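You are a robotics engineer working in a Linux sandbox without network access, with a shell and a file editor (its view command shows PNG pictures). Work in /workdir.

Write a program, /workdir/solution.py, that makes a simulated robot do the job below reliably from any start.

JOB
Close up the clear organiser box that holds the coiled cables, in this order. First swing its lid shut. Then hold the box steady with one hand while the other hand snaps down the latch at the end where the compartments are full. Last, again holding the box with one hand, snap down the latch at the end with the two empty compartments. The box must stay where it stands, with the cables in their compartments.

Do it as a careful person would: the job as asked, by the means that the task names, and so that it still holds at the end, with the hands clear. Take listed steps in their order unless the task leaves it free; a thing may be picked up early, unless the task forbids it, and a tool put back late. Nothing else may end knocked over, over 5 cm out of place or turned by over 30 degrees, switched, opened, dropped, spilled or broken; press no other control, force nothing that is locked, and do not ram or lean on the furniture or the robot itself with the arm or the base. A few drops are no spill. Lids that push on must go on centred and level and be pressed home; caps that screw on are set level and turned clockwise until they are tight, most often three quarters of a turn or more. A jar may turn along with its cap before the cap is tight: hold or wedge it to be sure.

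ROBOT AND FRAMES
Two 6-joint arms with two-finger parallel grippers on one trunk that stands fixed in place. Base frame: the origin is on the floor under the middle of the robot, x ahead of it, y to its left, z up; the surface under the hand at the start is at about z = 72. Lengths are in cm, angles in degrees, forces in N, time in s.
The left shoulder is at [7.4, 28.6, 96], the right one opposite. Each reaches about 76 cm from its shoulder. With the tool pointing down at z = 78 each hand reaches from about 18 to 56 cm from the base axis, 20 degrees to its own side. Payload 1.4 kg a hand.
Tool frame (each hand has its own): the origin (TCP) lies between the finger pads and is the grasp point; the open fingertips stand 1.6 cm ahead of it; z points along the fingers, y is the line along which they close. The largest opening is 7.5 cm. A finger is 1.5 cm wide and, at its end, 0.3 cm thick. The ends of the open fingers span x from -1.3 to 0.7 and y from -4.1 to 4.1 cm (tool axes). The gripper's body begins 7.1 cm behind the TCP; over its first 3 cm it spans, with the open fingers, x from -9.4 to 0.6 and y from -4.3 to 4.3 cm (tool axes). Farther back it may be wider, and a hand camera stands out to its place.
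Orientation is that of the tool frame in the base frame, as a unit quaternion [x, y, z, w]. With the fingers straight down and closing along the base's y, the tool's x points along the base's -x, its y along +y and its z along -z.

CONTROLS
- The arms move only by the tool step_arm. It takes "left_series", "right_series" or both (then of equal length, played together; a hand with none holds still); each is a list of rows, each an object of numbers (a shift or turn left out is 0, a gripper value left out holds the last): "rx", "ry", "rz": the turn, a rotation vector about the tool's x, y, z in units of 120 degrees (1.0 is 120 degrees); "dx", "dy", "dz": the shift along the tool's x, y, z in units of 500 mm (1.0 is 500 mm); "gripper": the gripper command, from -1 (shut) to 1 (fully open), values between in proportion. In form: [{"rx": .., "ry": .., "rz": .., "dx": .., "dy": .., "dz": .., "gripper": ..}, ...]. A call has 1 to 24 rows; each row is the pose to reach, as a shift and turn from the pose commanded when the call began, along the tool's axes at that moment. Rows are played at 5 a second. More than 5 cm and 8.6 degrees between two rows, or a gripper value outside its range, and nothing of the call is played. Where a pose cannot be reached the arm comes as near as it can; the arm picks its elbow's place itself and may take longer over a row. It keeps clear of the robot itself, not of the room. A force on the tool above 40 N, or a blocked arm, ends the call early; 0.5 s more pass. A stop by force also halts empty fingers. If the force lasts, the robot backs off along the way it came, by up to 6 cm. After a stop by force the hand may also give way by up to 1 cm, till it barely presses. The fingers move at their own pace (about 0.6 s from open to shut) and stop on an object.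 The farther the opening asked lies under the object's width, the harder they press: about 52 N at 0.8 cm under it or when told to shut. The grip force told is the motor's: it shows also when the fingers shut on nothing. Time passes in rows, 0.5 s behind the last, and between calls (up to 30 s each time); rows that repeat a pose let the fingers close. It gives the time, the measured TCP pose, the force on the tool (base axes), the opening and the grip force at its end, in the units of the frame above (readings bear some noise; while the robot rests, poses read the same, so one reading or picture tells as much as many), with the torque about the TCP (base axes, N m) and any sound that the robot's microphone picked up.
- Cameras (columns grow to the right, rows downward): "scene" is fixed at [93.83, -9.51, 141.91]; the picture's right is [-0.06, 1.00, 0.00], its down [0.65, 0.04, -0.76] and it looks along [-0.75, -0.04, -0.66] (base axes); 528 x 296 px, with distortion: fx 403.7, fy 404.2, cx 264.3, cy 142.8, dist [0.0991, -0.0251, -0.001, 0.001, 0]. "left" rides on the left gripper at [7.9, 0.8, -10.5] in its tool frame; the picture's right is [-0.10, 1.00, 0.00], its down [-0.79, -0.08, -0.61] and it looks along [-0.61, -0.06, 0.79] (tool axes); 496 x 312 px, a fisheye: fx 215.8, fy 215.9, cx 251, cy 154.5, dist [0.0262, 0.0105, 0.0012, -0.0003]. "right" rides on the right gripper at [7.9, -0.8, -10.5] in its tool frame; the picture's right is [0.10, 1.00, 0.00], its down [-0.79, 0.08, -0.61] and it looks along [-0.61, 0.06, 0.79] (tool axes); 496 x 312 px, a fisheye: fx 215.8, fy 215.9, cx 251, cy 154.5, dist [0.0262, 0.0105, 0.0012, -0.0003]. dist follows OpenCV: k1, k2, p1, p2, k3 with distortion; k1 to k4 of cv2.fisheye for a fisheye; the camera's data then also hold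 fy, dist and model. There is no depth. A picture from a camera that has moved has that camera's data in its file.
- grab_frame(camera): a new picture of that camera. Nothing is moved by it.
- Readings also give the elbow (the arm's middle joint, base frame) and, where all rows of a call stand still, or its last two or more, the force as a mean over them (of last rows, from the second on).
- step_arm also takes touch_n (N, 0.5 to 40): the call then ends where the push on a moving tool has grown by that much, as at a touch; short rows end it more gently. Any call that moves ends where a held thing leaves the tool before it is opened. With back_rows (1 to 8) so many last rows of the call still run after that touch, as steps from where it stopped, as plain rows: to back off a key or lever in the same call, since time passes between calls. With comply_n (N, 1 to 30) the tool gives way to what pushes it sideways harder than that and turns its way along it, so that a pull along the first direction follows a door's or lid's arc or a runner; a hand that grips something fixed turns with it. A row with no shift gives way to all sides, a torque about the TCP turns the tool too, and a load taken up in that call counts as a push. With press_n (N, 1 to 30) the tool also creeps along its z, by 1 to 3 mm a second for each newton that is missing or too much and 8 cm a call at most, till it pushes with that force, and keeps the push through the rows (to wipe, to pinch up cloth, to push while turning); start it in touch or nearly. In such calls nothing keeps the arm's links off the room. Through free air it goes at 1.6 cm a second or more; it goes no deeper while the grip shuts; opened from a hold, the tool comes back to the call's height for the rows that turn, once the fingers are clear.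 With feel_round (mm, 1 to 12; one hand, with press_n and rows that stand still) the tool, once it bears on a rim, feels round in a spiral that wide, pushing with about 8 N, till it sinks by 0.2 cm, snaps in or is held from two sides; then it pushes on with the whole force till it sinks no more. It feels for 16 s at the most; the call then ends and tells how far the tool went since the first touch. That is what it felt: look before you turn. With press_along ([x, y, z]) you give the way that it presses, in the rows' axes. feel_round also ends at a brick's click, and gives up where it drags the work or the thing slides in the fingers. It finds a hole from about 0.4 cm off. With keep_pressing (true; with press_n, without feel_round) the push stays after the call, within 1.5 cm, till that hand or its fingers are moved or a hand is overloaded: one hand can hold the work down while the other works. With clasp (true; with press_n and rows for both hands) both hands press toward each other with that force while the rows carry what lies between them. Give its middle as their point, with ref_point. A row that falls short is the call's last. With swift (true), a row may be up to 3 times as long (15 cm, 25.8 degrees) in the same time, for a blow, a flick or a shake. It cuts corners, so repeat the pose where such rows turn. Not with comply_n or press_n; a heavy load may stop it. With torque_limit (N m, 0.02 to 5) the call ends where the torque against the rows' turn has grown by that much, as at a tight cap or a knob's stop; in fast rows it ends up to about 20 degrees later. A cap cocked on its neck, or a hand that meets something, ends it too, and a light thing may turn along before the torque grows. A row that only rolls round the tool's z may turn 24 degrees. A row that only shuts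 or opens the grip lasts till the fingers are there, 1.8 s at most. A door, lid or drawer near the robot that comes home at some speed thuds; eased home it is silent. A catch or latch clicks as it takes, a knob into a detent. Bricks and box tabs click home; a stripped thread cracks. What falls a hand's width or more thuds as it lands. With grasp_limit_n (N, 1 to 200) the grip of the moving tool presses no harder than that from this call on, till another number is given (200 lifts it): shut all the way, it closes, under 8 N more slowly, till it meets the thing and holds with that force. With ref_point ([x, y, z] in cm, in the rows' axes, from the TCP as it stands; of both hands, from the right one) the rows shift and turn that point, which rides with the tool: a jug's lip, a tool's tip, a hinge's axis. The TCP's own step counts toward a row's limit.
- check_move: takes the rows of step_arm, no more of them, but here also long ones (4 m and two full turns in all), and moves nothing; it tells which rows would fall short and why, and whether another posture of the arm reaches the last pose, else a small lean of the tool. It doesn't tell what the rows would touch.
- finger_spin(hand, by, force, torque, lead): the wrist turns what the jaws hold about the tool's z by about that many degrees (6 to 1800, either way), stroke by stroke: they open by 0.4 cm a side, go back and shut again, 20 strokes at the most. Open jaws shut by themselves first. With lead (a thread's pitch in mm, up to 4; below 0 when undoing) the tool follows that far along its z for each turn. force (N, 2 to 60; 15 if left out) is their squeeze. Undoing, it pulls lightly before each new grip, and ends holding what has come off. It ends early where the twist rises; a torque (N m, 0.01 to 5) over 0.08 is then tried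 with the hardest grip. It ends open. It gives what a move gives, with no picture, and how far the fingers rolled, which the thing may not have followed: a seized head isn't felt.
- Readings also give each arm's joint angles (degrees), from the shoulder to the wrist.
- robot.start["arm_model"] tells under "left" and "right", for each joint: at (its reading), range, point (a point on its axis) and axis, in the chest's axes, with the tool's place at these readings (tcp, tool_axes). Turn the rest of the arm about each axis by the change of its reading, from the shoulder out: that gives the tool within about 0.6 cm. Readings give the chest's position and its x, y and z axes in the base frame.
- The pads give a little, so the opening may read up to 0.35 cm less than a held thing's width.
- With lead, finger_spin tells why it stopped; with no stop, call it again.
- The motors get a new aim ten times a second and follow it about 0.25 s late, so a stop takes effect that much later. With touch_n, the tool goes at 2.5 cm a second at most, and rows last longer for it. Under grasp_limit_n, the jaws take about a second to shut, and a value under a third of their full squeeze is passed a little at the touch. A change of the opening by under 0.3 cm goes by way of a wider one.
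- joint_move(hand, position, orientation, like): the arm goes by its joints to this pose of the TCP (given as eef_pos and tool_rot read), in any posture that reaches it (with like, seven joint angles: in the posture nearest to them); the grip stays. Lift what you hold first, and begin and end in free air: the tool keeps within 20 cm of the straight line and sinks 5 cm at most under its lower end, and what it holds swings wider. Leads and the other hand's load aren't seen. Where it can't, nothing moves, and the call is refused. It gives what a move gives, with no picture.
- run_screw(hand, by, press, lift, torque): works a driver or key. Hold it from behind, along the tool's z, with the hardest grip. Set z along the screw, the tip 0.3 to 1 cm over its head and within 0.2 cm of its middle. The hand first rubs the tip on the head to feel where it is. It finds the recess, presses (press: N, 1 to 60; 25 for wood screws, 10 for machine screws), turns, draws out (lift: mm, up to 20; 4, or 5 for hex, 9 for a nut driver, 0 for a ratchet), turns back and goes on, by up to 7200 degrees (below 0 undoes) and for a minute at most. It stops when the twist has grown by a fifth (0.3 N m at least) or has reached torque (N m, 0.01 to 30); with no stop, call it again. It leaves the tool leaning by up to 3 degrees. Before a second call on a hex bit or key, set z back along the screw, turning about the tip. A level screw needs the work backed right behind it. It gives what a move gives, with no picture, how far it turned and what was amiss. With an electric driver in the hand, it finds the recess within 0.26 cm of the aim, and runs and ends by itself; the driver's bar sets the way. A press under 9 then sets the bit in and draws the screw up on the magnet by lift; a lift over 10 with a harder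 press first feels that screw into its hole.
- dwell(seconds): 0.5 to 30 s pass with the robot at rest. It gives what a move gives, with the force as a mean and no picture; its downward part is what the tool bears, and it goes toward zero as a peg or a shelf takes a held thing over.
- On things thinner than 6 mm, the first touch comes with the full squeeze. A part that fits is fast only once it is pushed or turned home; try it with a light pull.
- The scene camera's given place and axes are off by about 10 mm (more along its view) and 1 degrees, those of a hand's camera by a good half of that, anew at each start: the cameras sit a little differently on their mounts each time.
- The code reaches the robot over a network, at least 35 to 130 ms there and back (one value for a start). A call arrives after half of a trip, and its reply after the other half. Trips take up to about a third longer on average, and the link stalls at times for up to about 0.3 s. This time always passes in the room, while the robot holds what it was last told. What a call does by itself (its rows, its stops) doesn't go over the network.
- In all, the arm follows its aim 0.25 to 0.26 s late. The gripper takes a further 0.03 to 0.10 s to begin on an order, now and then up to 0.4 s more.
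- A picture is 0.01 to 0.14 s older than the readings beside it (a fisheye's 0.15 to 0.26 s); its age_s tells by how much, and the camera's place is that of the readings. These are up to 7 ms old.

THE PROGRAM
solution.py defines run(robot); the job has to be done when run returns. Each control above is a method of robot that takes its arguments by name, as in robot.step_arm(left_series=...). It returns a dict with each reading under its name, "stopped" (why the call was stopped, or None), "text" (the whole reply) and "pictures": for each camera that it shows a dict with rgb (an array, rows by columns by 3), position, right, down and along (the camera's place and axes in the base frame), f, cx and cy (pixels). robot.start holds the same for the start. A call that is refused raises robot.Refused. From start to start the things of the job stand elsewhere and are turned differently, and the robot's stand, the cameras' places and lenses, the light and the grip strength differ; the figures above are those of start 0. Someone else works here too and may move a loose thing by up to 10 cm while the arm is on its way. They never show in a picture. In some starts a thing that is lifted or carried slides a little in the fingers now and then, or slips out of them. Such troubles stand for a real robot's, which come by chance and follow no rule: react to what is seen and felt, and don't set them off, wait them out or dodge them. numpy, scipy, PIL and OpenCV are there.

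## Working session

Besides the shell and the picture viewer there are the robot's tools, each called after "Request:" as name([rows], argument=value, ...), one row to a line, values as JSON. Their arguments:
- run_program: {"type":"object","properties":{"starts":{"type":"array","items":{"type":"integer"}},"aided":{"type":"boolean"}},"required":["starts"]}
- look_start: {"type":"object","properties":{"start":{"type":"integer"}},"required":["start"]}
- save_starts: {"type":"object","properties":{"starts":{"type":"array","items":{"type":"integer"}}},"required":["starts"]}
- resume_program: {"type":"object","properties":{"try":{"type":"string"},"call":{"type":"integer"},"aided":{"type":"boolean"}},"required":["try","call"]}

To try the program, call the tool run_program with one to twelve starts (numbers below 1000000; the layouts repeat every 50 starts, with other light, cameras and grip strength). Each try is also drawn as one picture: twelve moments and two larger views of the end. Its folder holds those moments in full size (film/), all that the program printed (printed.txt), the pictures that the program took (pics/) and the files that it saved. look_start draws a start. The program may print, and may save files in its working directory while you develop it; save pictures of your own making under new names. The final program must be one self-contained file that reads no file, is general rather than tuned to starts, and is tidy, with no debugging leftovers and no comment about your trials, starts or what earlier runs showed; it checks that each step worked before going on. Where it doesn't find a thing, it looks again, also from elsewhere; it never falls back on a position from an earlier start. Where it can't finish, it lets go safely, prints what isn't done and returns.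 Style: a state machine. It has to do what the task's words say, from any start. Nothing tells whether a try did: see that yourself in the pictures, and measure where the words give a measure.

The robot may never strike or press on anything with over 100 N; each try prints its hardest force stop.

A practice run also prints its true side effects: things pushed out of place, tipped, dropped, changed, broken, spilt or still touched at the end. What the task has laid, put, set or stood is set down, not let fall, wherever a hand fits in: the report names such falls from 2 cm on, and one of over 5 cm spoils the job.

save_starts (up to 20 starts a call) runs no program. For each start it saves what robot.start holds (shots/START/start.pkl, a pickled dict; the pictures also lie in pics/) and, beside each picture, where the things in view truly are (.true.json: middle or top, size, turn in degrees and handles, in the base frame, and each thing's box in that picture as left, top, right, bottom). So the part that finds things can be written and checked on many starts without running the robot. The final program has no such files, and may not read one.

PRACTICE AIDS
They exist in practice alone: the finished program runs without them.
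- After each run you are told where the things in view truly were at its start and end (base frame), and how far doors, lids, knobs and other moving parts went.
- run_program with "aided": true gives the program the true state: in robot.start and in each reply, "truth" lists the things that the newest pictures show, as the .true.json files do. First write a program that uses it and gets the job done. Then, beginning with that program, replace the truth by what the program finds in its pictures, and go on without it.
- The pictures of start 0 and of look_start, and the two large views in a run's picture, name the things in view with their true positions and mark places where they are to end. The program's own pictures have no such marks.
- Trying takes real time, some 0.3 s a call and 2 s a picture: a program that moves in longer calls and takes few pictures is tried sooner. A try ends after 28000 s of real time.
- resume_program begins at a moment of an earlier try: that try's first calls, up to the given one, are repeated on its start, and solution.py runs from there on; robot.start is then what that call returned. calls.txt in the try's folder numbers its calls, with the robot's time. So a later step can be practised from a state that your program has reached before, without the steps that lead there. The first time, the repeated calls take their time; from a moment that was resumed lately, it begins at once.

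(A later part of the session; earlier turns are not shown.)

Request:
run_program(starts=[402,404,405,406,408,410,412,415,417,424,432,434])

```text
start 402: the program ran to its end; ended at 300 s after 195 calls; force stops 0; side effects: none; picture: runs/044_start402/film.png
truly, at the start (base frame, cm): organiser box lid middle [65.1, 1.6, 81.3], turned to 86.3 degrees (shut 0.0, open 200.0); clear organiser box middle [58.4, 3.4, 73.3], turned -105.0 degrees; coiled ivory cable small plug middle [52.9, 3.9, 73.6], turned 161.0 degrees; front left coiled white cable wide plug middle [55.8, 11.3, 73.4], turned 14.0 degrees; coiled ivory cable middle [55.5, 4.5, 72.7]; front left coiled white cable middle [57.4, 10.4, 72.7]; front left coiled white cable small plug middle [59.1, 12.1, 73.4], turned 20.0 degrees; coiled ivory cable wide plug middle [57.0, 3.5, 73.3], turned -168.0 degrees; back left coiled white cable small plug middle [62.0, 10.9, 73.4], turned 115.0 degrees; back middle coiled white cable wide plug middle [60.2, 2.5, 73.4], turned 27.0 degrees; right bench drawer middle [24.5, -24.2, 59.3], slid to 0.0 (shut 0.0, open 36.0); back left coiled white cable wide plug middle [62.9, 7.4, 73.8], turned 109.0 degrees
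truly, at the end (base frame, cm): organiser box lid middle [59.8, 2.8, 75.3], turned to -0.0 degrees (shut 0.0, open 200.0); clear organiser box middle [59.6, 2.9, 73.3], turned -109.0 degrees; right organiser box latch middle [51.7, -0.2, 74.4], turned to 0.0 degrees (shut 0.0, open 110.0); red cable middle [62.0, -44.5, 72.2]; right white pillow middle [15.8, -73.2, 79.4]; right bench drawer middle [24.5, -24.2, 59.3], slid to 0.0 (shut 0.0, open 36.0)
truly, parts that move: organiser box lid turns from 0 (shut) to 200 (open) degrees: 86.3 at the start, -0 to 86.3 on the way, -0 at the end; right bench drawer slides from 0 (shut) to 360 (open) mm: 0 at the start, 0 to 0 on the way, 0 at the end; left bench drawer slides from 0 (shut) to 360 (open) mm: 0 at the start, 0 to 0 on the way, 0 at the end; left organiser box latch turns from 0 (shut) to 110 (open) degrees: 88 at the start, 0 to 88 on the way, 0 at the end; right organiser box latch turns from 0 (shut) to 110 (open) degrees: 88 at the start, -0 to 88 on the way, 0 at the end
Setback: the latch has not snapped
The box is closed up.

start 404: the program ran to its end; ended at 241 s after 144 calls; force stops 0; side effects: none; picture: runs/044_start404/film.png
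truly, at the start (base frame, cm): organiser box lid middle [57.6, 3.8, 81.3], turned to 86.3 degrees (shut 0.0, open 200.0); clear organiser box middle [50.8, 5.6, 73.3], turned -105.0 degrees; coiled ivory cable small plug middle [45.4, 6.2, 73.5], turned 160.0 degrees; front left coiled white cable wide plug middle [48.2, 13.5, 73.4], turned 15.0 degrees; coiled ivory cable middle [47.9, 6.6, 72.7]; coiled ivory cable wide plug middle [49.5, 5.5, 73.4], turned -171.0 degrees; front left coiled white cable middle [49.8, 12.6, 72.7]; front left coiled white cable small plug middle [51.7, 14.2, 73.3], turned 16.0 degrees; back middle coiled white cable wide plug middle [52.6, 4.6, 73.4], turned 27.0 degrees; back left coiled white cable small plug middle [54.5, 13.1, 73.3], turned 113.0 degrees; back left coiled white cable wide plug middle [55.1, 9.6, 73.4], turned 106.0 degrees; back middle coiled white cable middle [54.2, 4.5, 72.7]; back middle coiled white cable small plug middle [55.5, 6.4, 73.5], turned 30.0 degrees; back left coiled white cable middle [56.0, 11.4, 72.7]; right bench drawer middle [24.5, -24.2, 59.3], slid to 0.0 (shut 0.0, open 36.0)
truly, at the end (base frame, cm): organiser box lid middle [51.6, 5.6, 75.3], turned to -0.0 degrees (shut 0.0, open 200.0); clear organiser box middle [51.4, 5.6, 73.3], turned -107.0 degrees; left organiser box latch middle [46.9, 12.8, 74.4], turned to 0.0 degrees (shut 0.0, open 110.0); right organiser box latch middle [43.7, 2.1, 74.4], turned to 0.0 degrees (shut 0.0, open 110.0); red cable middle [62.0, -44.5, 72.2]; front left coiled white cable wide plug middle [49.2, 13.4, 73.3], turned 16.0 degrees; front left coiled white cable small plug middle [53.0, 14.0, 73.4], turned 4.0 degrees; front left coiled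 white cable middle [50.6, 12.7, 72.7]; red cable small plug middle [67.7, -46.3, 72.7], turned 160.0 degrees; back left coiled white cable small plug middle [55.4, 13.1, 73.4], turned 110.0 degrees; right white pillow middle [15.8, -73.2, 79.4]; coiled ivory cable small plug middle [46.0, 6.4, 73.4], turned 158.0 degrees; loose white cable small plug middle [65.4, -59.4, 72.4], turned 152.0 degrees; back left coiled white cable middle [56.7, 11.3, 72.7]; coiled ivory cable middle [48.5, 6.7, 72.7]
truly, parts that move: organiser box lid turns from 0 (shut) to 200 (open) degrees: 86.3 at the start, -0 to 86.3 on the way, -0 at the end; right bench drawer slides from 0 (shut) to 360 (open) mm: 0 at the start, 0 to 0 on the way, 0 at the end; left bench drawer slides from 0 (shut) to 360 (open) mm: 0 at the start, 0 to 0 on the way, 0 at the end; left organiser box latch turns from 0 (shut) to 110 (open) degrees: 88 at the start, 0 to 88 on the way, 0 at the end; right organiser box latch turns from 0 (shut) to 110 (open) degrees: 88 at the start, -0 to 88 on the way, 0 at the end
The box is closed up.

start 405: the program ran to its end; ended at 210 s after 129 calls; force stops 0; side effects: none; picture: runs/044_start405/film.png
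truly, at the start (base frame, cm): organiser box lid middle [52.3, 9.1, 81.3], turned to 86.2 degrees (shut 0.0, open 200.0); clear organiser box middle [45.5, 10.9, 73.3], turned -105.0 degrees; coiled ivory cable small plug middle [40.1, 11.5, 73.5], turned 161.0 degrees; front left coiled white cable wide plug middle [42.9, 18.7, 73.4], turned 15.0 degrees; coiled ivory cable middle [42.6, 11.9, 72.7]; front left coiled white cable middle [44.5, 17.9, 72.7]; coiled ivory cable wide plug middle [44.2, 10.7, 73.4], turned -173.0 degrees; front left coiled white cable small plug middle [46.3, 19.5, 73.3], turned 18.0 degrees; back left coiled white cable small plug middle [49.2, 18.4, 73.6], turned 115.0 degrees; back middle coiled white cable wide plug middle [47.3, 9.7, 73.4], turned 29.0 degrees; back left coiled white cable wide plug middle [50.2, 15.0, 73.7], turned 112.0 degrees; back middle coiled white cable small plug middle [50.4, 11.7, 73.7], turned 27.0 degrees; back left coiled white cable middle [50.7, 16.7, 72.7]; back middle coiled white cable middle [48.9, 9.7, 72.8]
truly, at the end (base frame, cm): organiser box lid middle [45.8, 10.8, 75.3], turned to -0.0 degrees (shut 0.0, open 200.0); clear organiser box middle [45.6, 10.8, 73.3], turned -105.0 degrees; left organiser box latch middle [40.9, 17.9, 74.4], turned to 0.0 degrees (shut 0.0, open 110.0); right organiser box latch middle [38.0, 7.1, 74.4], turned to -0.0 degrees (shut 0.0, open 110.0); front left coiled white cable wide plug middle [43.1, 18.6, 73.5], turned 17.0 degrees; front left coiled white cable small plug middle [46.6, 19.4, 73.3], turned 15.0 degrees; front left coiled white cable middle [44.6, 17.9, 72.7]; back left coiled white cable small plug middle [49.3, 18.3, 73.5], turned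 113.0 degrees; red cable middle [62.0, -44.5, 72.2]; back left coiled white cable middle [50.8, 16.7, 72.7]; back left coiled white cable wide plug middle [50.3, 14.9, 73.5], turned 113.0 degrees; coiled ivory cable small plug middle [40.2, 11.4, 73.4], turned 161.0 degrees; coiled ivory cable middle [42.7, 11.8, 72.7]; coiled ivory cable wide plug middle [44.3, 10.7, 73.5], turned -172.0 degrees; back middle coiled white cable small plug middle [50.8, 11.4, 73.3], turned 19.0 degrees; back middle coiled white cable wide plug middle [47.5, 9.6, 73.4], turned 30.0 degrees
truly, parts that move: organiser box lid turns from 0 (shut) to 200 (open) degrees: 86.2 at the start, -0 to 86.2 on the way, -0 at the end; right bench drawer slides from 0 (shut) to 360 (open) mm: 0 at the start, 0 to 0 on the way, 0 at the end; left organiser box latch turns from 0 (shut) to 110 (open) degrees: 88 at the start, 0 to 88 on the way, 0 at the end; left bench drawer slides from 0 (shut) to 360 (open) mm: 0 at the start, 0 to 0 on the way, 0 at the end; right organiser box latch turns from 0 (shut) to 110 (open) degrees: 88 at the start, -0 to 88 on the way, -0 at the end
The box is closed up.

start 406: the program ran to its end; ended at 216 s after 138 calls; force stops 0; side effects: none; picture: runs/044_start406/film.png
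truly, at the start (base frame, cm): organiser box lid middle [55.7, 5.7, 81.3], turned to 86.3 degrees (shut 0.0, open 200.0); clear organiser box middle [49.0, 7.4, 73.3], turned -105.0 degrees; coiled ivory cable small plug middle [43.5, 7.8, 73.5], turned 164.0 degrees; front left coiled white cable wide plug middle [46.3, 15.3, 73.4], turned 14.0 degrees; coiled ivory cable middle [46.1, 8.4, 72.7]; front left coiled white cable middle [47.9, 14.5, 72.7]; coiled ivory cable wide plug middle [47.6, 6.9, 73.4], turned -174.0 degrees; front left coiled white cable small plug middle [49.8, 16.1, 73.4], turned 19.0 degrees; back left coiled white cable small plug middle [52.7, 15.1, 73.7], turned 110.0 degrees; back middle coiled white cable wide plug middle [50.8, 6.9, 73.4], turned 21.0 degrees; back left coiled white cable wide plug middle [53.6, 11.5, 73.6], turned 114.0 degrees; back middle coiled white cable small plug middle [53.5, 8.4, 73.4], turned 33.0 degrees; back middle coiled white cable middle [52.4, 6.3, 72.7]; back left coiled white cable middle [54.1, 13.3, 72.7]
truly, at the end (base frame, cm): organiser box lid middle [49.1, 7.4, 75.3], turned to -0.0 degrees (shut 0.0, open 200.0); clear organiser box middle [48.9, 7.4, 73.3], turned -105.0 degrees; right organiser box latch middle [41.3, 3.7, 74.4], turned to 0.0 degrees (shut 0.0, open 110.0); front left coiled white cable wide plug middle [46.4, 15.3, 73.4], turned 14.0 degrees; red cable middle [62.0, -44.5, 72.2]; front left coiled white cable small plug middle [49.8, 16.0, 73.3], turned 16.0 degrees; front left coiled white cable middle [47.9, 14.5, 72.7]; back left coiled white cable small plug middle [52.7, 15.1, 73.7], turned 110.0 degrees; back left coiled white cable middle [54.1, 13.3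, 72.7]; coiled ivory cable small plug middle [43.4, 7.9, 73.4], turned 164.0 degrees; back left coiled white cable wide plug middle [53.6, 11.5, 73.5], turned 114.0 degrees; coiled ivory cable middle [46.0, 8.4, 72.7]; coiled ivory cable wide plug middle [47.6, 7.0, 73.4], turned -174.0 degrees; right white pillow middle [15.8, -73.2, 79.4]; right bench drawer middle [24.5, -24.2, 59.3], slid to 0.0 (shut 0.0, open 36.0); back middle coiled white cable small plug middle [53.5, 8.3, 73.3], turned 32.0 degrees
truly, parts that move: organiser box lid turns from 0 (shut) to 200 (open) degrees: 86.3 at the start, -0 to 86.3 on the way, -0 at the end; right bench drawer slides from 0 (shut) to 360 (open) mm: 0 at the start, 0 to 0 on the way, 0 at the end; left bench drawer slides from 0 (shut) to 360 (open) mm: 0 at the start, 0 to 0 on the way, 0 at the end; left organiser box latch turns from 0 (shut) to 110 (open) degrees: 88 at the start, 0 to 88 on the way, 0 at the end; right organiser box latch turns from 0 (shut) to 110 (open) degrees: 88 at the start, -0 to 88 on the way, 0 at the end
The box is closed up.

start 408: the program ran to its end; ended at 221 s after 139 calls; force stops 0; side effects: none; picture: runs/044_start408/film.png
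truly, at the start (base frame, cm): organiser box lid middle [52.2, 9.2, 81.3], turned to 86.4 degrees (shut 0.0, open 200.0); clear organiser box middle [45.4, 11.0, 73.3], turned -105.0 degrees; left organiser box latch middle [52.9, 14.8, 88.7], turned to 88.0 degrees (shut 0.0, open 110.0); right organiser box latch middle [50.0, 4.0, 88.7], turned to 88.0 degrees (shut 0.0, open 110.0); front left coiled white cable wide plug middle [42.9, 18.8, 73.4], turned 16.0 degrees; red cable middle [62.0, -44.5, 72.2]; coiled ivory cable small plug middle [40.0, 11.5, 73.5], turned 161.0 degrees; front left coiled white cable middle [44.4, 18.0, 72.7]; front left coiled white cable small plug middle [46.4, 19.5, 73.4], turned 15.0 degrees; coiled ivory cable middle [42.5, 12.0, 72.7]; coiled ivory cable wide plug middle [44.0, 11.4, 73.4], turned -163.0 degrees; right bench drawer middle [24.5, -24.2, 59.3], slid to 0.0 (shut 0.0, open 36.0); back left coiled white cable small plug middle [49.1, 18.5, 73.6], turned 112.0 degrees; back left coiled white cable wide plug middle [50.1, 15.0, 73.7], turned 113.0 degrees; back middle coiled white cable wide plug middle [47.2, 10.0, 73.3], turned 27.0 degrees; back left coiled white cable middle [50.6, 16.9, 72.7]
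truly, at the end (base frame, cm): organiser box lid middle [45.6, 10.9, 75.3], turned to -0.0 degrees (shut 0.0, open 200.0); clear organiser box middle [45.4, 10.9, 73.3], turned -105.0 degrees; right organiser box latch middle [37.8, 7.1, 74.4], turned to 0.0 degrees (shut 0.0, open 110.0); front left coiled white cable wide plug middle [42.8, 18.6, 73.3], turned 19.0 degrees; front left coiled white cable small plug middle [46.8, 19.4, 73.4], turned 4.0 degrees; front left coiled white cable middle [44.4, 17.9, 72.7]; back left coiled white cable small plug middle [49.1, 18.5, 73.5], turned 112.0 degrees; red cable middle [62.0, -44.5, 72.2]; back left coiled white cable middle [50.6, 16.9, 72.7]; back left coiled white cable wide plug middle [50.1, 15.0, 73.6], turned 114.0 degrees; coiled ivory cable small plug middle [40.0, 11.5, 73.5], turned 161.0 degrees; coiled ivory cable middle [42.5, 12.0, 72.7]; coiled ivory cable wide plug middle [44.0, 11.4, 73.4], turned -163.0 degrees; back middle coiled white cable small plug middle [50.4, 11.6, 73.3], turned 22.0 degrees; back middle coiled white cable wide plug middle [47.3, 10.0, 73.4], turned 28.0 degrees; back middle coiled white cable middle [48.8, 9.8, 72.7]
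truly, parts that move: organiser box lid turns from 0 (shut) to 200 (open) degrees: 86.4 at the start, -0 to 86.4 on the way, -0 at the end; left organiser box latch turns from 0 (shut) to 110 (open) degrees: 88 at the start, -0 to 88 on the way, 0 at the end; right organiser box latch turns from 0 (shut) to 110 (open) degrees: 88 at the start, -0 to 88 on the way, 0 at the end; right bench drawer slides from 0 (shut) to 360 (open) mm: 0 at the start, 0 to 0 on the way, 0 at the end; left bench drawer slides from 0 (shut) to 360 (open) mm: 0 at the start, 0 to 0 on the way, 0 at the end
The box is closed up.

start 410: the program ran to its end; ended at 214 s after 132 calls; force stops 0; side effects: none; picture: runs/044_start410/film.png
truly, at the start (base frame, cm): organiser box lid middle [59.8, -5.4, 81.3], turned to 86.4 degrees (shut 0.0, open 200.0); clear organiser box middle [53.0, -3.6, 73.3], turned -105.0 degrees; coiled ivory cable small plug middle [47.6, -3.1, 73.5], turned 161.0 degrees; coiled ivory cable middle [50.0, -2.7, 72.7]; coiled ivory cable wide plug middle [51.6, -3.5, 73.3], turned -166.0 degrees; front left coiled white cable wide plug middle [50.4, 4.1, 73.4], turned 15.0 degrees; back middle coiled white cable wide plug middle [54.8, -4.7, 73.4], turned 28.0 degrees; front left coiled white cable middle [52.0, 3.4, 72.7]; front left coiled white cable small plug middle [53.8, 5.0, 73.4], turned 20.0 degrees; back middle coiled white cable middle [56.4, -4.8, 72.8]; back middle coiled white cable small plug middle [58.0, -2.9, 73.7], turned 24.0 degrees; back left coiled white cable small plug middle [56.7, 4.0, 73.5], turned 111.0 degrees; back left coiled white cable wide plug middle [57.7, 0.4, 73.6], turned 114.0 degrees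; back left coiled white cable middle [58.2, 2.3, 72.7]
truly, at the end (base frame, cm): organiser box lid middle [53.2, -3.8, 75.3], turned to -0.0 degrees (shut 0.0, open 200.0); clear organiser box middle [53.0, -3.7, 73.3], turned -105.0 degrees; left organiser box latch middle [48.3, 3.4, 74.4], turned to 0.0 degrees (shut 0.0, open 110.0); right organiser box latch middle [45.4, -7.5, 74.4], turned to 0.0 degrees (shut 0.0, open 110.0); red cable middle [62.0, -51.6, 72.2]; red cable small plug middle [67.7, -53.4, 72.7], turned 160.0 degrees
truly, parts that move: organiser box lid turns from 0 (shut) to 200 (open) degrees: 86.4 at the start, -0 to 86.4 on the way, -0 at the end; right bench drawer slides from 0 (shut) to 360 (open) mm: 0 at the start, 0 to 0 on the way, 0 at the end; left bench drawer slides from 0 (shut) to 360 (open) mm: 0 at the start, 0 to 0 on the way, 0 at the end; right organiser box latch turns from 0 (shut) to 110 (open) degrees: 88 at the start, 0 to 88 on the way, 0 at the end; left organiser box latch turns from 0 (shut) to 110 (open) degrees: 88 at the start, 0 to 88 on the way, 0 at the end
The box is closed up.

start 412: the program ran to its end; ended at 245 s after 144 calls; force stops 0; side effects: none; picture: runs/044_start412/film.png
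truly, at the start (base frame, cm): organiser box lid middle [51.0, 10.2, 81.3], turned to 85.5 degrees (shut 0.0, open 200.0); clear organiser box middle [44.3, 12.1, 73.3], turned -105.0 degrees; front left coiled white cable wide plug middle [41.8, 19.6, 73.3], turned 19.0 degrees; coiled ivory cable small plug middle [38.8, 12.5, 73.5], turned 162.0 degrees; front left coiled white cable middle [43.4, 19.0, 72.8]; front left coiled white cable small plug middle [45.6, 20.5, 73.4], turned 8.0 degrees; coiled ivory cable middle [41.4, 13.2, 72.7]; coiled ivory cable wide plug middle [43.0, 12.4, 73.3], turned -166.0 degrees; back left coiled white cable small plug middle [48.0, 19.4, 73.4], turned 116.0 degrees; back left coiled white cable wide plug middle [48.7, 16.1, 73.4], turned 110.0 degrees; back middle coiled white cable wide plug middle [46.1, 10.9, 73.5], turned 29.0 degrees; back left coiled white cable middle [49.5, 17.8, 72.7]; back middle coiled white cable small plug middle [49.8, 12.5, 73.3], turned 6.0 degrees; back middle coiled white cable middle [47.7, 10.8, 72.7]
truly, at the end (base frame, cm): organiser box lid middle [44.8, 12.2, 75.3], turned to -0.0 degrees (shut 0.0, open 200.0); clear organiser box middle [44.6, 12.2, 73.3], turned -105.0 degrees; right organiser box latch middle [36.9, 8.6, 74.4], turned to 0.0 degrees (shut 0.0, open 110.0); front left coiled white cable wide plug middle [42.1, 19.8, 73.3], turned 19.0 degrees; front left coiled white cable small plug middle [46.2, 20.6, 73.4], turned -4.0 degrees; front left coiled white cable middle [43.6, 19.2, 72.7]; back left coiled white cable small plug middle [48.3, 19.7, 73.4], turned 113.0 degrees; back left coiled white cable middle [49.7, 18.0, 72.7]; coiled ivory cable small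 plug middle [39.1, 12.7, 73.5], turned 162.0 degrees; back left coiled white cable wide plug middle [49.2, 16.4, 73.3], turned 115.0 degrees; coiled ivory cable middle [41.6, 13.4, 72.7]; red cable middle [62.0, -44.5, 72.2]; coiled ivory cable wide plug middle [43.2, 12.6, 73.3], turned -165.0 degrees; back middle coiled white cable wide plug middle [46.4, 11.0, 73.4], turned 28.0 degrees; back middle coiled white cable small plug middle [50.5, 12.5, 73.3], turned -3.0 degrees; back middle coiled white cable middle [47.9, 11.0, 72.7]
truly, parts that move: organiser box lid turns from 0 (shut) to 200 (open) degrees: 85.5 at the start, -0 to 85.5 on the way, -0 at the end; right bench drawer slides from 0 (shut) to 360 (open) mm: 0 at the start, 0 to 0 on the way, 0 at the end; left organiser box latch turns from 0 (shut) to 110 (open) degrees: 88 at the start, -0 to 88 on the way, 0 at the end; left bench drawer slides from 0 (shut) to 360 (open) mm: 0 at the start, 0 to 0 on the way, 0 at the end; right organiser box latch turns from 0 (shut) to 110 (open) degrees: 88 at the start, -0 to 88 on the way, 0 at the end
The box is closed up.

start 415: the program ran to its end; ended at 287 s after 168 calls; force stops 0; side effects: none; picture: runs/044_start415/film.png
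truly, at the start (base frame, cm): organiser box lid middle [60.8, 3.4, 81.3], turned to 86.4 degrees (shut 0.0, open 200.0); clear organiser box middle [54.8, -0.1, 73.3], turned -60.0 degrees; front left coiled white cable wide plug middle [47.4, 3.5, 73.4], turned 59.0 degrees; front left coiled white cable small plug middle [49.2, 6.5, 73.3], turned 64.0 degrees; front left coiled white cable middle [49.1, 4.1, 72.7]; back left coiled white cable small plug middle [52.0, 8.0, 73.4], turned 153.0 degrees; coiled ivory cable small plug middle [50.5, -3.6, 73.5], turned -154.0 degrees; back left coiled white cable middle [54.3, 7.7, 72.7]; back left coiled white cable wide plug middle [55.2, 6.0, 73.7], turned 156.0 degrees; coiled ivory cable middle [52.0, -1.5, 72.7]; coiled ivory cable wide plug middle [53.7, -1.0, 73.3], turned -123.0 degrees; back middle coiled white cable small plug middle [57.8, 3.9, 73.5], turned 69.0 degrees; back middle coiled white cable wide plug middle [56.8, 0.5, 73.4], turned 73.0 degrees; back middle coiled white cable middle [58.0, 1.5, 72.8]
truly, at the end (base frame, cm): organiser box lid middle [55.1, 0.2, 75.3], turned to -0.0 degrees (shut 0.0, open 200.0); clear organiser box middle [54.9, 0.1, 73.3], turned -60.0 degrees; right bench drawer middle [44.4, -39.9, 59.3], slid to 0.0 (shut 0.0, open 36.0); back left coiled white cable small plug middle [52.1, 8.5, 73.5], turned 148.0 degrees; front left coiled white cable small plug middle [49.6, 6.9, 73.3], turned 59.0 degrees
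truly, parts that move: organiser box lid turns from 0 (shut) to 200 (open) degrees: 86.4 at the start, -0 to 86.4 on the way, -0 at the end; left bench drawer slides from 0 (shut) to 360 (open) mm: 0 at the start, 0 to 0 on the way, 0 at the end; right bench drawer slides from 0 (shut) to 360 (open) mm: 0 at the start, 0 to 0 on the way, 0 at the end; left organiser box latch turns from 0 (shut) to 110 (open) degrees: 88 at the start, -0 to 88 on the way, 0 at the end; socket switch turns from -7 (shut) to 7 (open) degrees: -7 at the start, -7 to -7 on the way, -7 at the end; right organiser box latch turns from 0 (shut) to 110 (open) degrees: 88 at the start, -0 to 88 on the way, 0 at the end
Setback: two close looks show the box in different places
The box is closed up.

start 417: the program ran to its end; ended at 213 s after 138 calls; force stops 0; side effects: none; picture: runs/044_start417/film.png
truly, at the start (base frame, cm): organiser box lid middle [67.5, -6.1, 81.3], turned to 86.3 degrees (shut 0.0, open 200.0); clear organiser box middle [60.7, -4.3, 73.3], turned -105.0 degrees; coiled ivory cable small plug middle [55.2, -3.8, 73.5], turned 162.0 degrees; coiled ivory cable middle [57.8, -3.3, 72.7]; coiled ivory cable wide plug middle [59.3, -4.2, 73.3], turned -167.0 degrees; front left coiled white cable wide plug middle [58.1, 3.5, 73.4], turned 15.0 degrees; back middle coiled white cable wide plug middle [62.5, -5.2, 73.3], turned 26.0 degrees; right bench drawer middle [24.5, -24.2, 59.3], slid to 0.0 (shut 0.0, open 36.0); front left coiled white cable middle [59.7, 2.7, 72.7]
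truly, at the end (base frame, cm): organiser box lid middle [61.1, -4.4, 75.3], turned to -0.0 degrees (shut 0.0, open 200.0); clear organiser box middle [60.9, -4.3, 73.3], turned -105.0 degrees; right organiser box latch middle [53.3, -8.1, 74.4], turned to 0.0 degrees (shut 0.0, open 110.0); red cable middle [62.0, -44.5, 72.2]; red cable small plug middle [67.7, -46.3, 72.7], turned 160.0 degrees; right white pillow middle [15.8, -73.2, 79.4]; loose white cable small plug middle [65.4, -59.4, 72.4], turned 152.0 degrees
truly, parts that move: organiser box lid turns from 0 (shut) to 200 (open) degrees: 86.3 at the start, -0 to 86.3 on the way, -0 at the end; right bench drawer slides from 0 (shut) to 360 (open) mm: 0 at the start, 0 to 0 on the way, 0 at the end; left bench drawer slides from 0 (shut) to 360 (open) mm: 0 at the start, 0 to 0 on the way, 0 at the end; left organiser box latch turns from 0 (shut) to 110 (open) degrees: 88 at the start, -0 to 88 on the way, 0 at the end; right organiser box latch turns from 0 (shut) to 110 (open) degrees: 88 at the start, -0 to 88 on the way, 0 at the end
The box is closed up.

start 424: the program ran to its end; ended at 222 s after 138 calls; force stops 0; side effects: none; picture: runs/044_start424/film.png
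truly, at the start (base frame, cm): organiser box lid middle [66.3, -4.3, 81.3], turned to 86.3 degrees (shut 0.0, open 200.0); clear organiser box middle [59.5, -2.5, 73.3], turned -105.0 degrees; coiled ivory cable small plug middle [54.1, -2.0, 73.5], turned 160.0 degrees; coiled ivory cable middle [56.6, -1.5, 72.7]; front left coiled white cable wide plug middle [56.9, 5.2, 73.4], turned 15.0 degrees; coiled ivory cable wide plug middle [58.1, -2.2, 73.3], turned -165.0 degrees; right bench drawer middle [31.5, -24.2, 59.3], slid to 0.0 (shut 0.0, open 36.0); front left coiled white cable middle [58.5, 4.5, 72.7]; back middle coiled white cable wide plug middle [61.3, -3.4, 73.3], turned 26.0 degrees; front left coiled white cable small plug middle [60.3, 6.1, 73.4], turned 20.0 degrees
truly, at the end (base frame, cm): organiser box lid middle [60.3, -3.0, 75.3], turned to -0.0 degrees (shut 0.0, open 200.0); clear organiser box middle [60.1, -3.0, 73.3], turned -104.0 degrees; right organiser box latch middle [52.5, -6.8, 74.4], turned to 0.0 degrees (shut 0.0, open 110.0); right white pillow middle [22.9, -73.2, 79.4]; red cable middle [69.0, -44.5, 72.2]
truly, parts that move: organiser box lid turns from 0 (shut) to 200 (open) degrees: 86.3 at the start, -0 to 86.3 on the way, -0 at the end; right bench drawer slides from 0 (shut) to 360 (open) mm: 0 at the start, 0 to 0 on the way, 0 at the end; left bench drawer slides from 0 (shut) to 360 (open) mm: 0 at the start, 0 to 0 on the way, 0 at the end; right organiser box latch turns from 0 (shut) to 110 (open) degrees: 88 at the start, -0 to 88 on the way, 0 at the end; left organiser box latch turns from 0 (shut) to 110 (open) degrees: 88 at the start, -0 to 88 on the way, 0 at the end
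The box is closed up.

start 432: the program ran to its end; ended at 218 s after 137 calls; force stops 0; side effects: none; picture: runs/044_start432/film.png
truly, at the start (base frame, cm): organiser box lid middle [55.2, 13.3, 81.3], turned to 86.3 degrees (shut 0.0, open 200.0); clear organiser box middle [48.4, 15.1, 73.3], turned -105.0 degrees; right organiser box latch middle [53.0, 8.1, 88.7], turned to 88.0 degrees (shut 0.0, open 110.0); coiled ivory cable small plug middle [43.0, 15.7, 73.6], turned 160.0 degrees; right bench drawer middle [28.0, -20.7, 59.3], slid to 0.0 (shut 0.0, open 36.0); red cable middle [65.5, -41.0, 72.2]; front left coiled white cable wide plug middle [45.9, 22.8, 73.4], turned 18.0 degrees; coiled ivory cable middle [45.4, 16.1, 72.7]; coiled ivory cable wide plug middle [47.0, 15.3, 73.3], turned -166.0 degrees; front left coiled white cable middle [47.4, 22.0, 72.7]; front left coiled white cable small plug middle [49.2, 23.7, 73.4], turned 19.0 degrees; back middle coiled white cable wide plug middle [50.2, 14.3, 73.3], turned 23.0 degrees; back left coiled white cable small plug middle [52.2, 22.7, 73.5], turned 109.0 degrees; back left coiled white cable wide plug middle [53.0, 19.1, 73.6], turned 113.0 degrees; back middle coiled white cable middle [51.8, 13.9, 72.7]; back middle coiled white cable small plug middle [53.2, 15.8, 73.4], turned 27.0 degrees
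truly, at the end (base frame, cm): organiser box lid middle [48.5, 15.0, 75.3], turned to -0.0 degrees (shut 0.0, open 200.0); clear organiser box middle [48.4, 15.0, 73.3], turned -104.0 degrees; right organiser box latch middle [40.8, 11.2, 74.4], turned to 0.0 degrees (shut 0.0, open 110.0); front left coiled white cable wide plug middle [45.8, 22.5, 73.3], turned 22.0 degrees; front left coiled white cable small plug middle [49.2, 23.6, 73.4], turned 18.0 degrees; front left coiled white cable middle [47.3, 22.0, 72.7]; back left coiled white cable small plug middle [52.1, 22.8, 73.4], turned 109.0 degrees; coiled ivory cable small plug middle [42.9, 15.6, 73.5], turned 161.0 degrees; coiled ivory cable middle [45.4, 16.0, 72.7]; back left coiled white cable middle [53.5, 21.0, 72.7]; back left coiled white cable wide plug middle [53.0, 19.2, 73.4], turned 114.0 degrees; coiled ivory cable wide plug middle [47.0, 15.2, 73.3], turned -165.0 degrees; back middle coiled white cable wide plug middle [50.2, 14.2, 73.3], turned 24.0 degrees; right white pillow middle [19.4, -69.7, 79.4]; back middle coiled white cable small plug middle [53.3, 15.8, 73.3], turned 24.0 degrees; back middle coiled white cable middle [51.7, 13.9, 72.7]
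truly, parts that move: organiser box lid turns from 0 (shut) to 200 (open) degrees: 86.3 at the start, -0 to 86.3 on the way, -0 at the end; right organiser box latch turns from 0 (shut) to 110 (open) degrees: 88 at the start, -0 to 88 on the way, 0 at the end; right bench drawer slides from 0 (shut) to 360 (open) mm: 0 at the start, 0 to 0 on the way, 0 at the end; left organiser box latch turns from 0 (shut) to 110 (open) degrees: 88 at the start, 0 to 88 on the way, 0 at the end; left bench drawer slides from 0 (shut) to 360 (open) mm: 0 at the start, 0 to 0 on the way, 0 at the end
The box is closed up.

start 434: the program ran to its end; ended at 218 s after 135 calls; force stops 0; side effects: none; picture: runs/044_start434/film.png
truly, at the start (base frame, cm): organiser box lid middle [52.2, -11.3, 81.3], turned to 86.4 degrees (shut 0.0, open 200.0); clear organiser box middle [45.4, -9.5, 73.3], turned -105.0 degrees; coiled ivory cable small plug middle [40.0, -8.9, 73.7], turned 160.0 degrees; front left coiled white cable wide plug middle [42.9, -1.6, 73.4], turned 15.0 degrees; coiled ivory cable wide plug middle [44.1, -9.6, 73.5], turned -171.0 degrees; coiled ivory cable middle [42.5, -8.5, 72.7]; front left coiled white cable middle [44.4, -2.5, 72.7]; front left coiled white cable small plug middle [46.3, -0.9, 73.4], turned 18.0 degrees; back middle coiled white cable wide plug middle [47.3, -10.4, 73.3], turned 26.0 degrees; back middle coiled white cable middle [48.8, -10.6, 72.7]; back left coiled white cable small plug middle [49.3, -1.6, 73.4], turned 104.0 degrees; back middle coiled white cable small plug middle [50.2, -8.7, 73.5], turned 28.0 degrees; back left coiled white cable wide plug middle [52.1, -5.8, 74.5], turned 157.0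 degrees; back left coiled white cable middle [50.6, -3.7, 72.7]
truly, at the end (base frame, cm): organiser box lid middle [45.7, -9.6, 75.3], turned to -0.0 degrees (shut 0.0, open 200.0); clear organiser box middle [45.5, -9.6, 73.3], turned -105.0 degrees; left organiser box latch middle [40.7, -2.5, 74.4], turned to 0.0 degrees (shut 0.0, open 110.0); right organiser box latch middle [37.9, -13.4, 74.4], turned to 0.0 degrees (shut 0.0, open 110.0); red cable middle [62.0, -44.5, 72.2]; coiled ivory cable small plug middle [40.1, -9.0, 73.4], turned 161.0 degrees; coiled ivory cable wide plug middle [44.2, -9.6, 73.4], turned -170.0 degrees; back middle coiled white cable wide plug middle [47.4, -10.5, 73.4], turned 28.0 degrees; back middle coiled white cable middle [48.9, -10.7, 72.7]; coiled ivory cable middle [42.6, -8.6, 72.7]; red cable small plug middle [67.7, -46.3, 72.7], turned 160.0 degrees; back middle coiled white cable small plug middle [50.4, -8.8, 73.3], turned 25.0 degrees; right white pillow middle [15.8, -73.2, 79.4]; loose white cable small plug middle [65.4, -59.4, 72.4], turned 152.0 degrees
truly, parts that move: organiser box lid turns from 0 (shut) to 200 (open) degrees: 86.4 at the start, -0 to 87.1 on the way, -0 at the end; right bench drawer slides from 0 (shut) to 360 (open) mm: 0 at the start, 0 to 0 on the way, 0 at the end; right organiser box latch turns from 0 (shut) to 110 (open) degrees: 88 at the start, -0 to 88 on the way, 0 at the end; left organiser box latch turns from 0 (shut) to 110 (open) degrees: 88 at the start, -0 to 88 on the way, 0 at the end
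The box is closed up.
```

View /workdir/runs/044_start402/film.png

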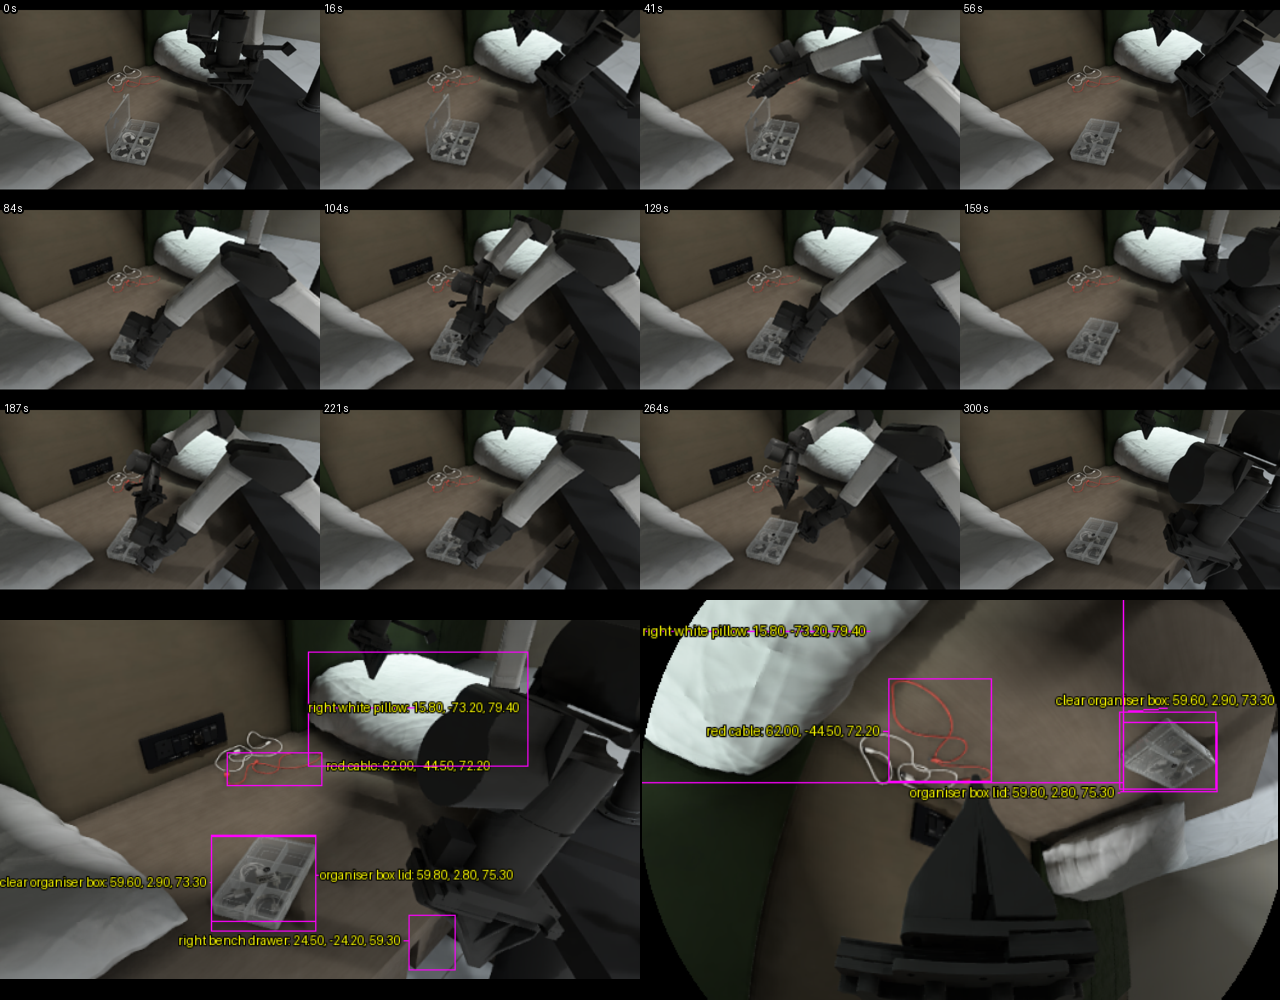

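```bash
cd /workdir && cut -c1-160 runs/044_start402/calls.txt | sed -n 1,6p; grep -c . runs/044_start402/calls.txt; grep -n "click" runs/044_start402/calls.txt | cut -c1-200 | head
```

```text
1 2.0 s step_arm
2 3.1 s dwell
3 3.1 s grab_frame
4 4.2 s joint_move
5 5.3 s dwell
6 5.4 s grab_frame
195
```

```bash
cd /workdir && md5sum solution.py && wc -l solution.py && ls runs | tail -3
```

```text
a9dd6e5f19ec223c47114cdde0c829fe  solution.py
1136 solution.py
044_start424
044_start432
044_start434
```

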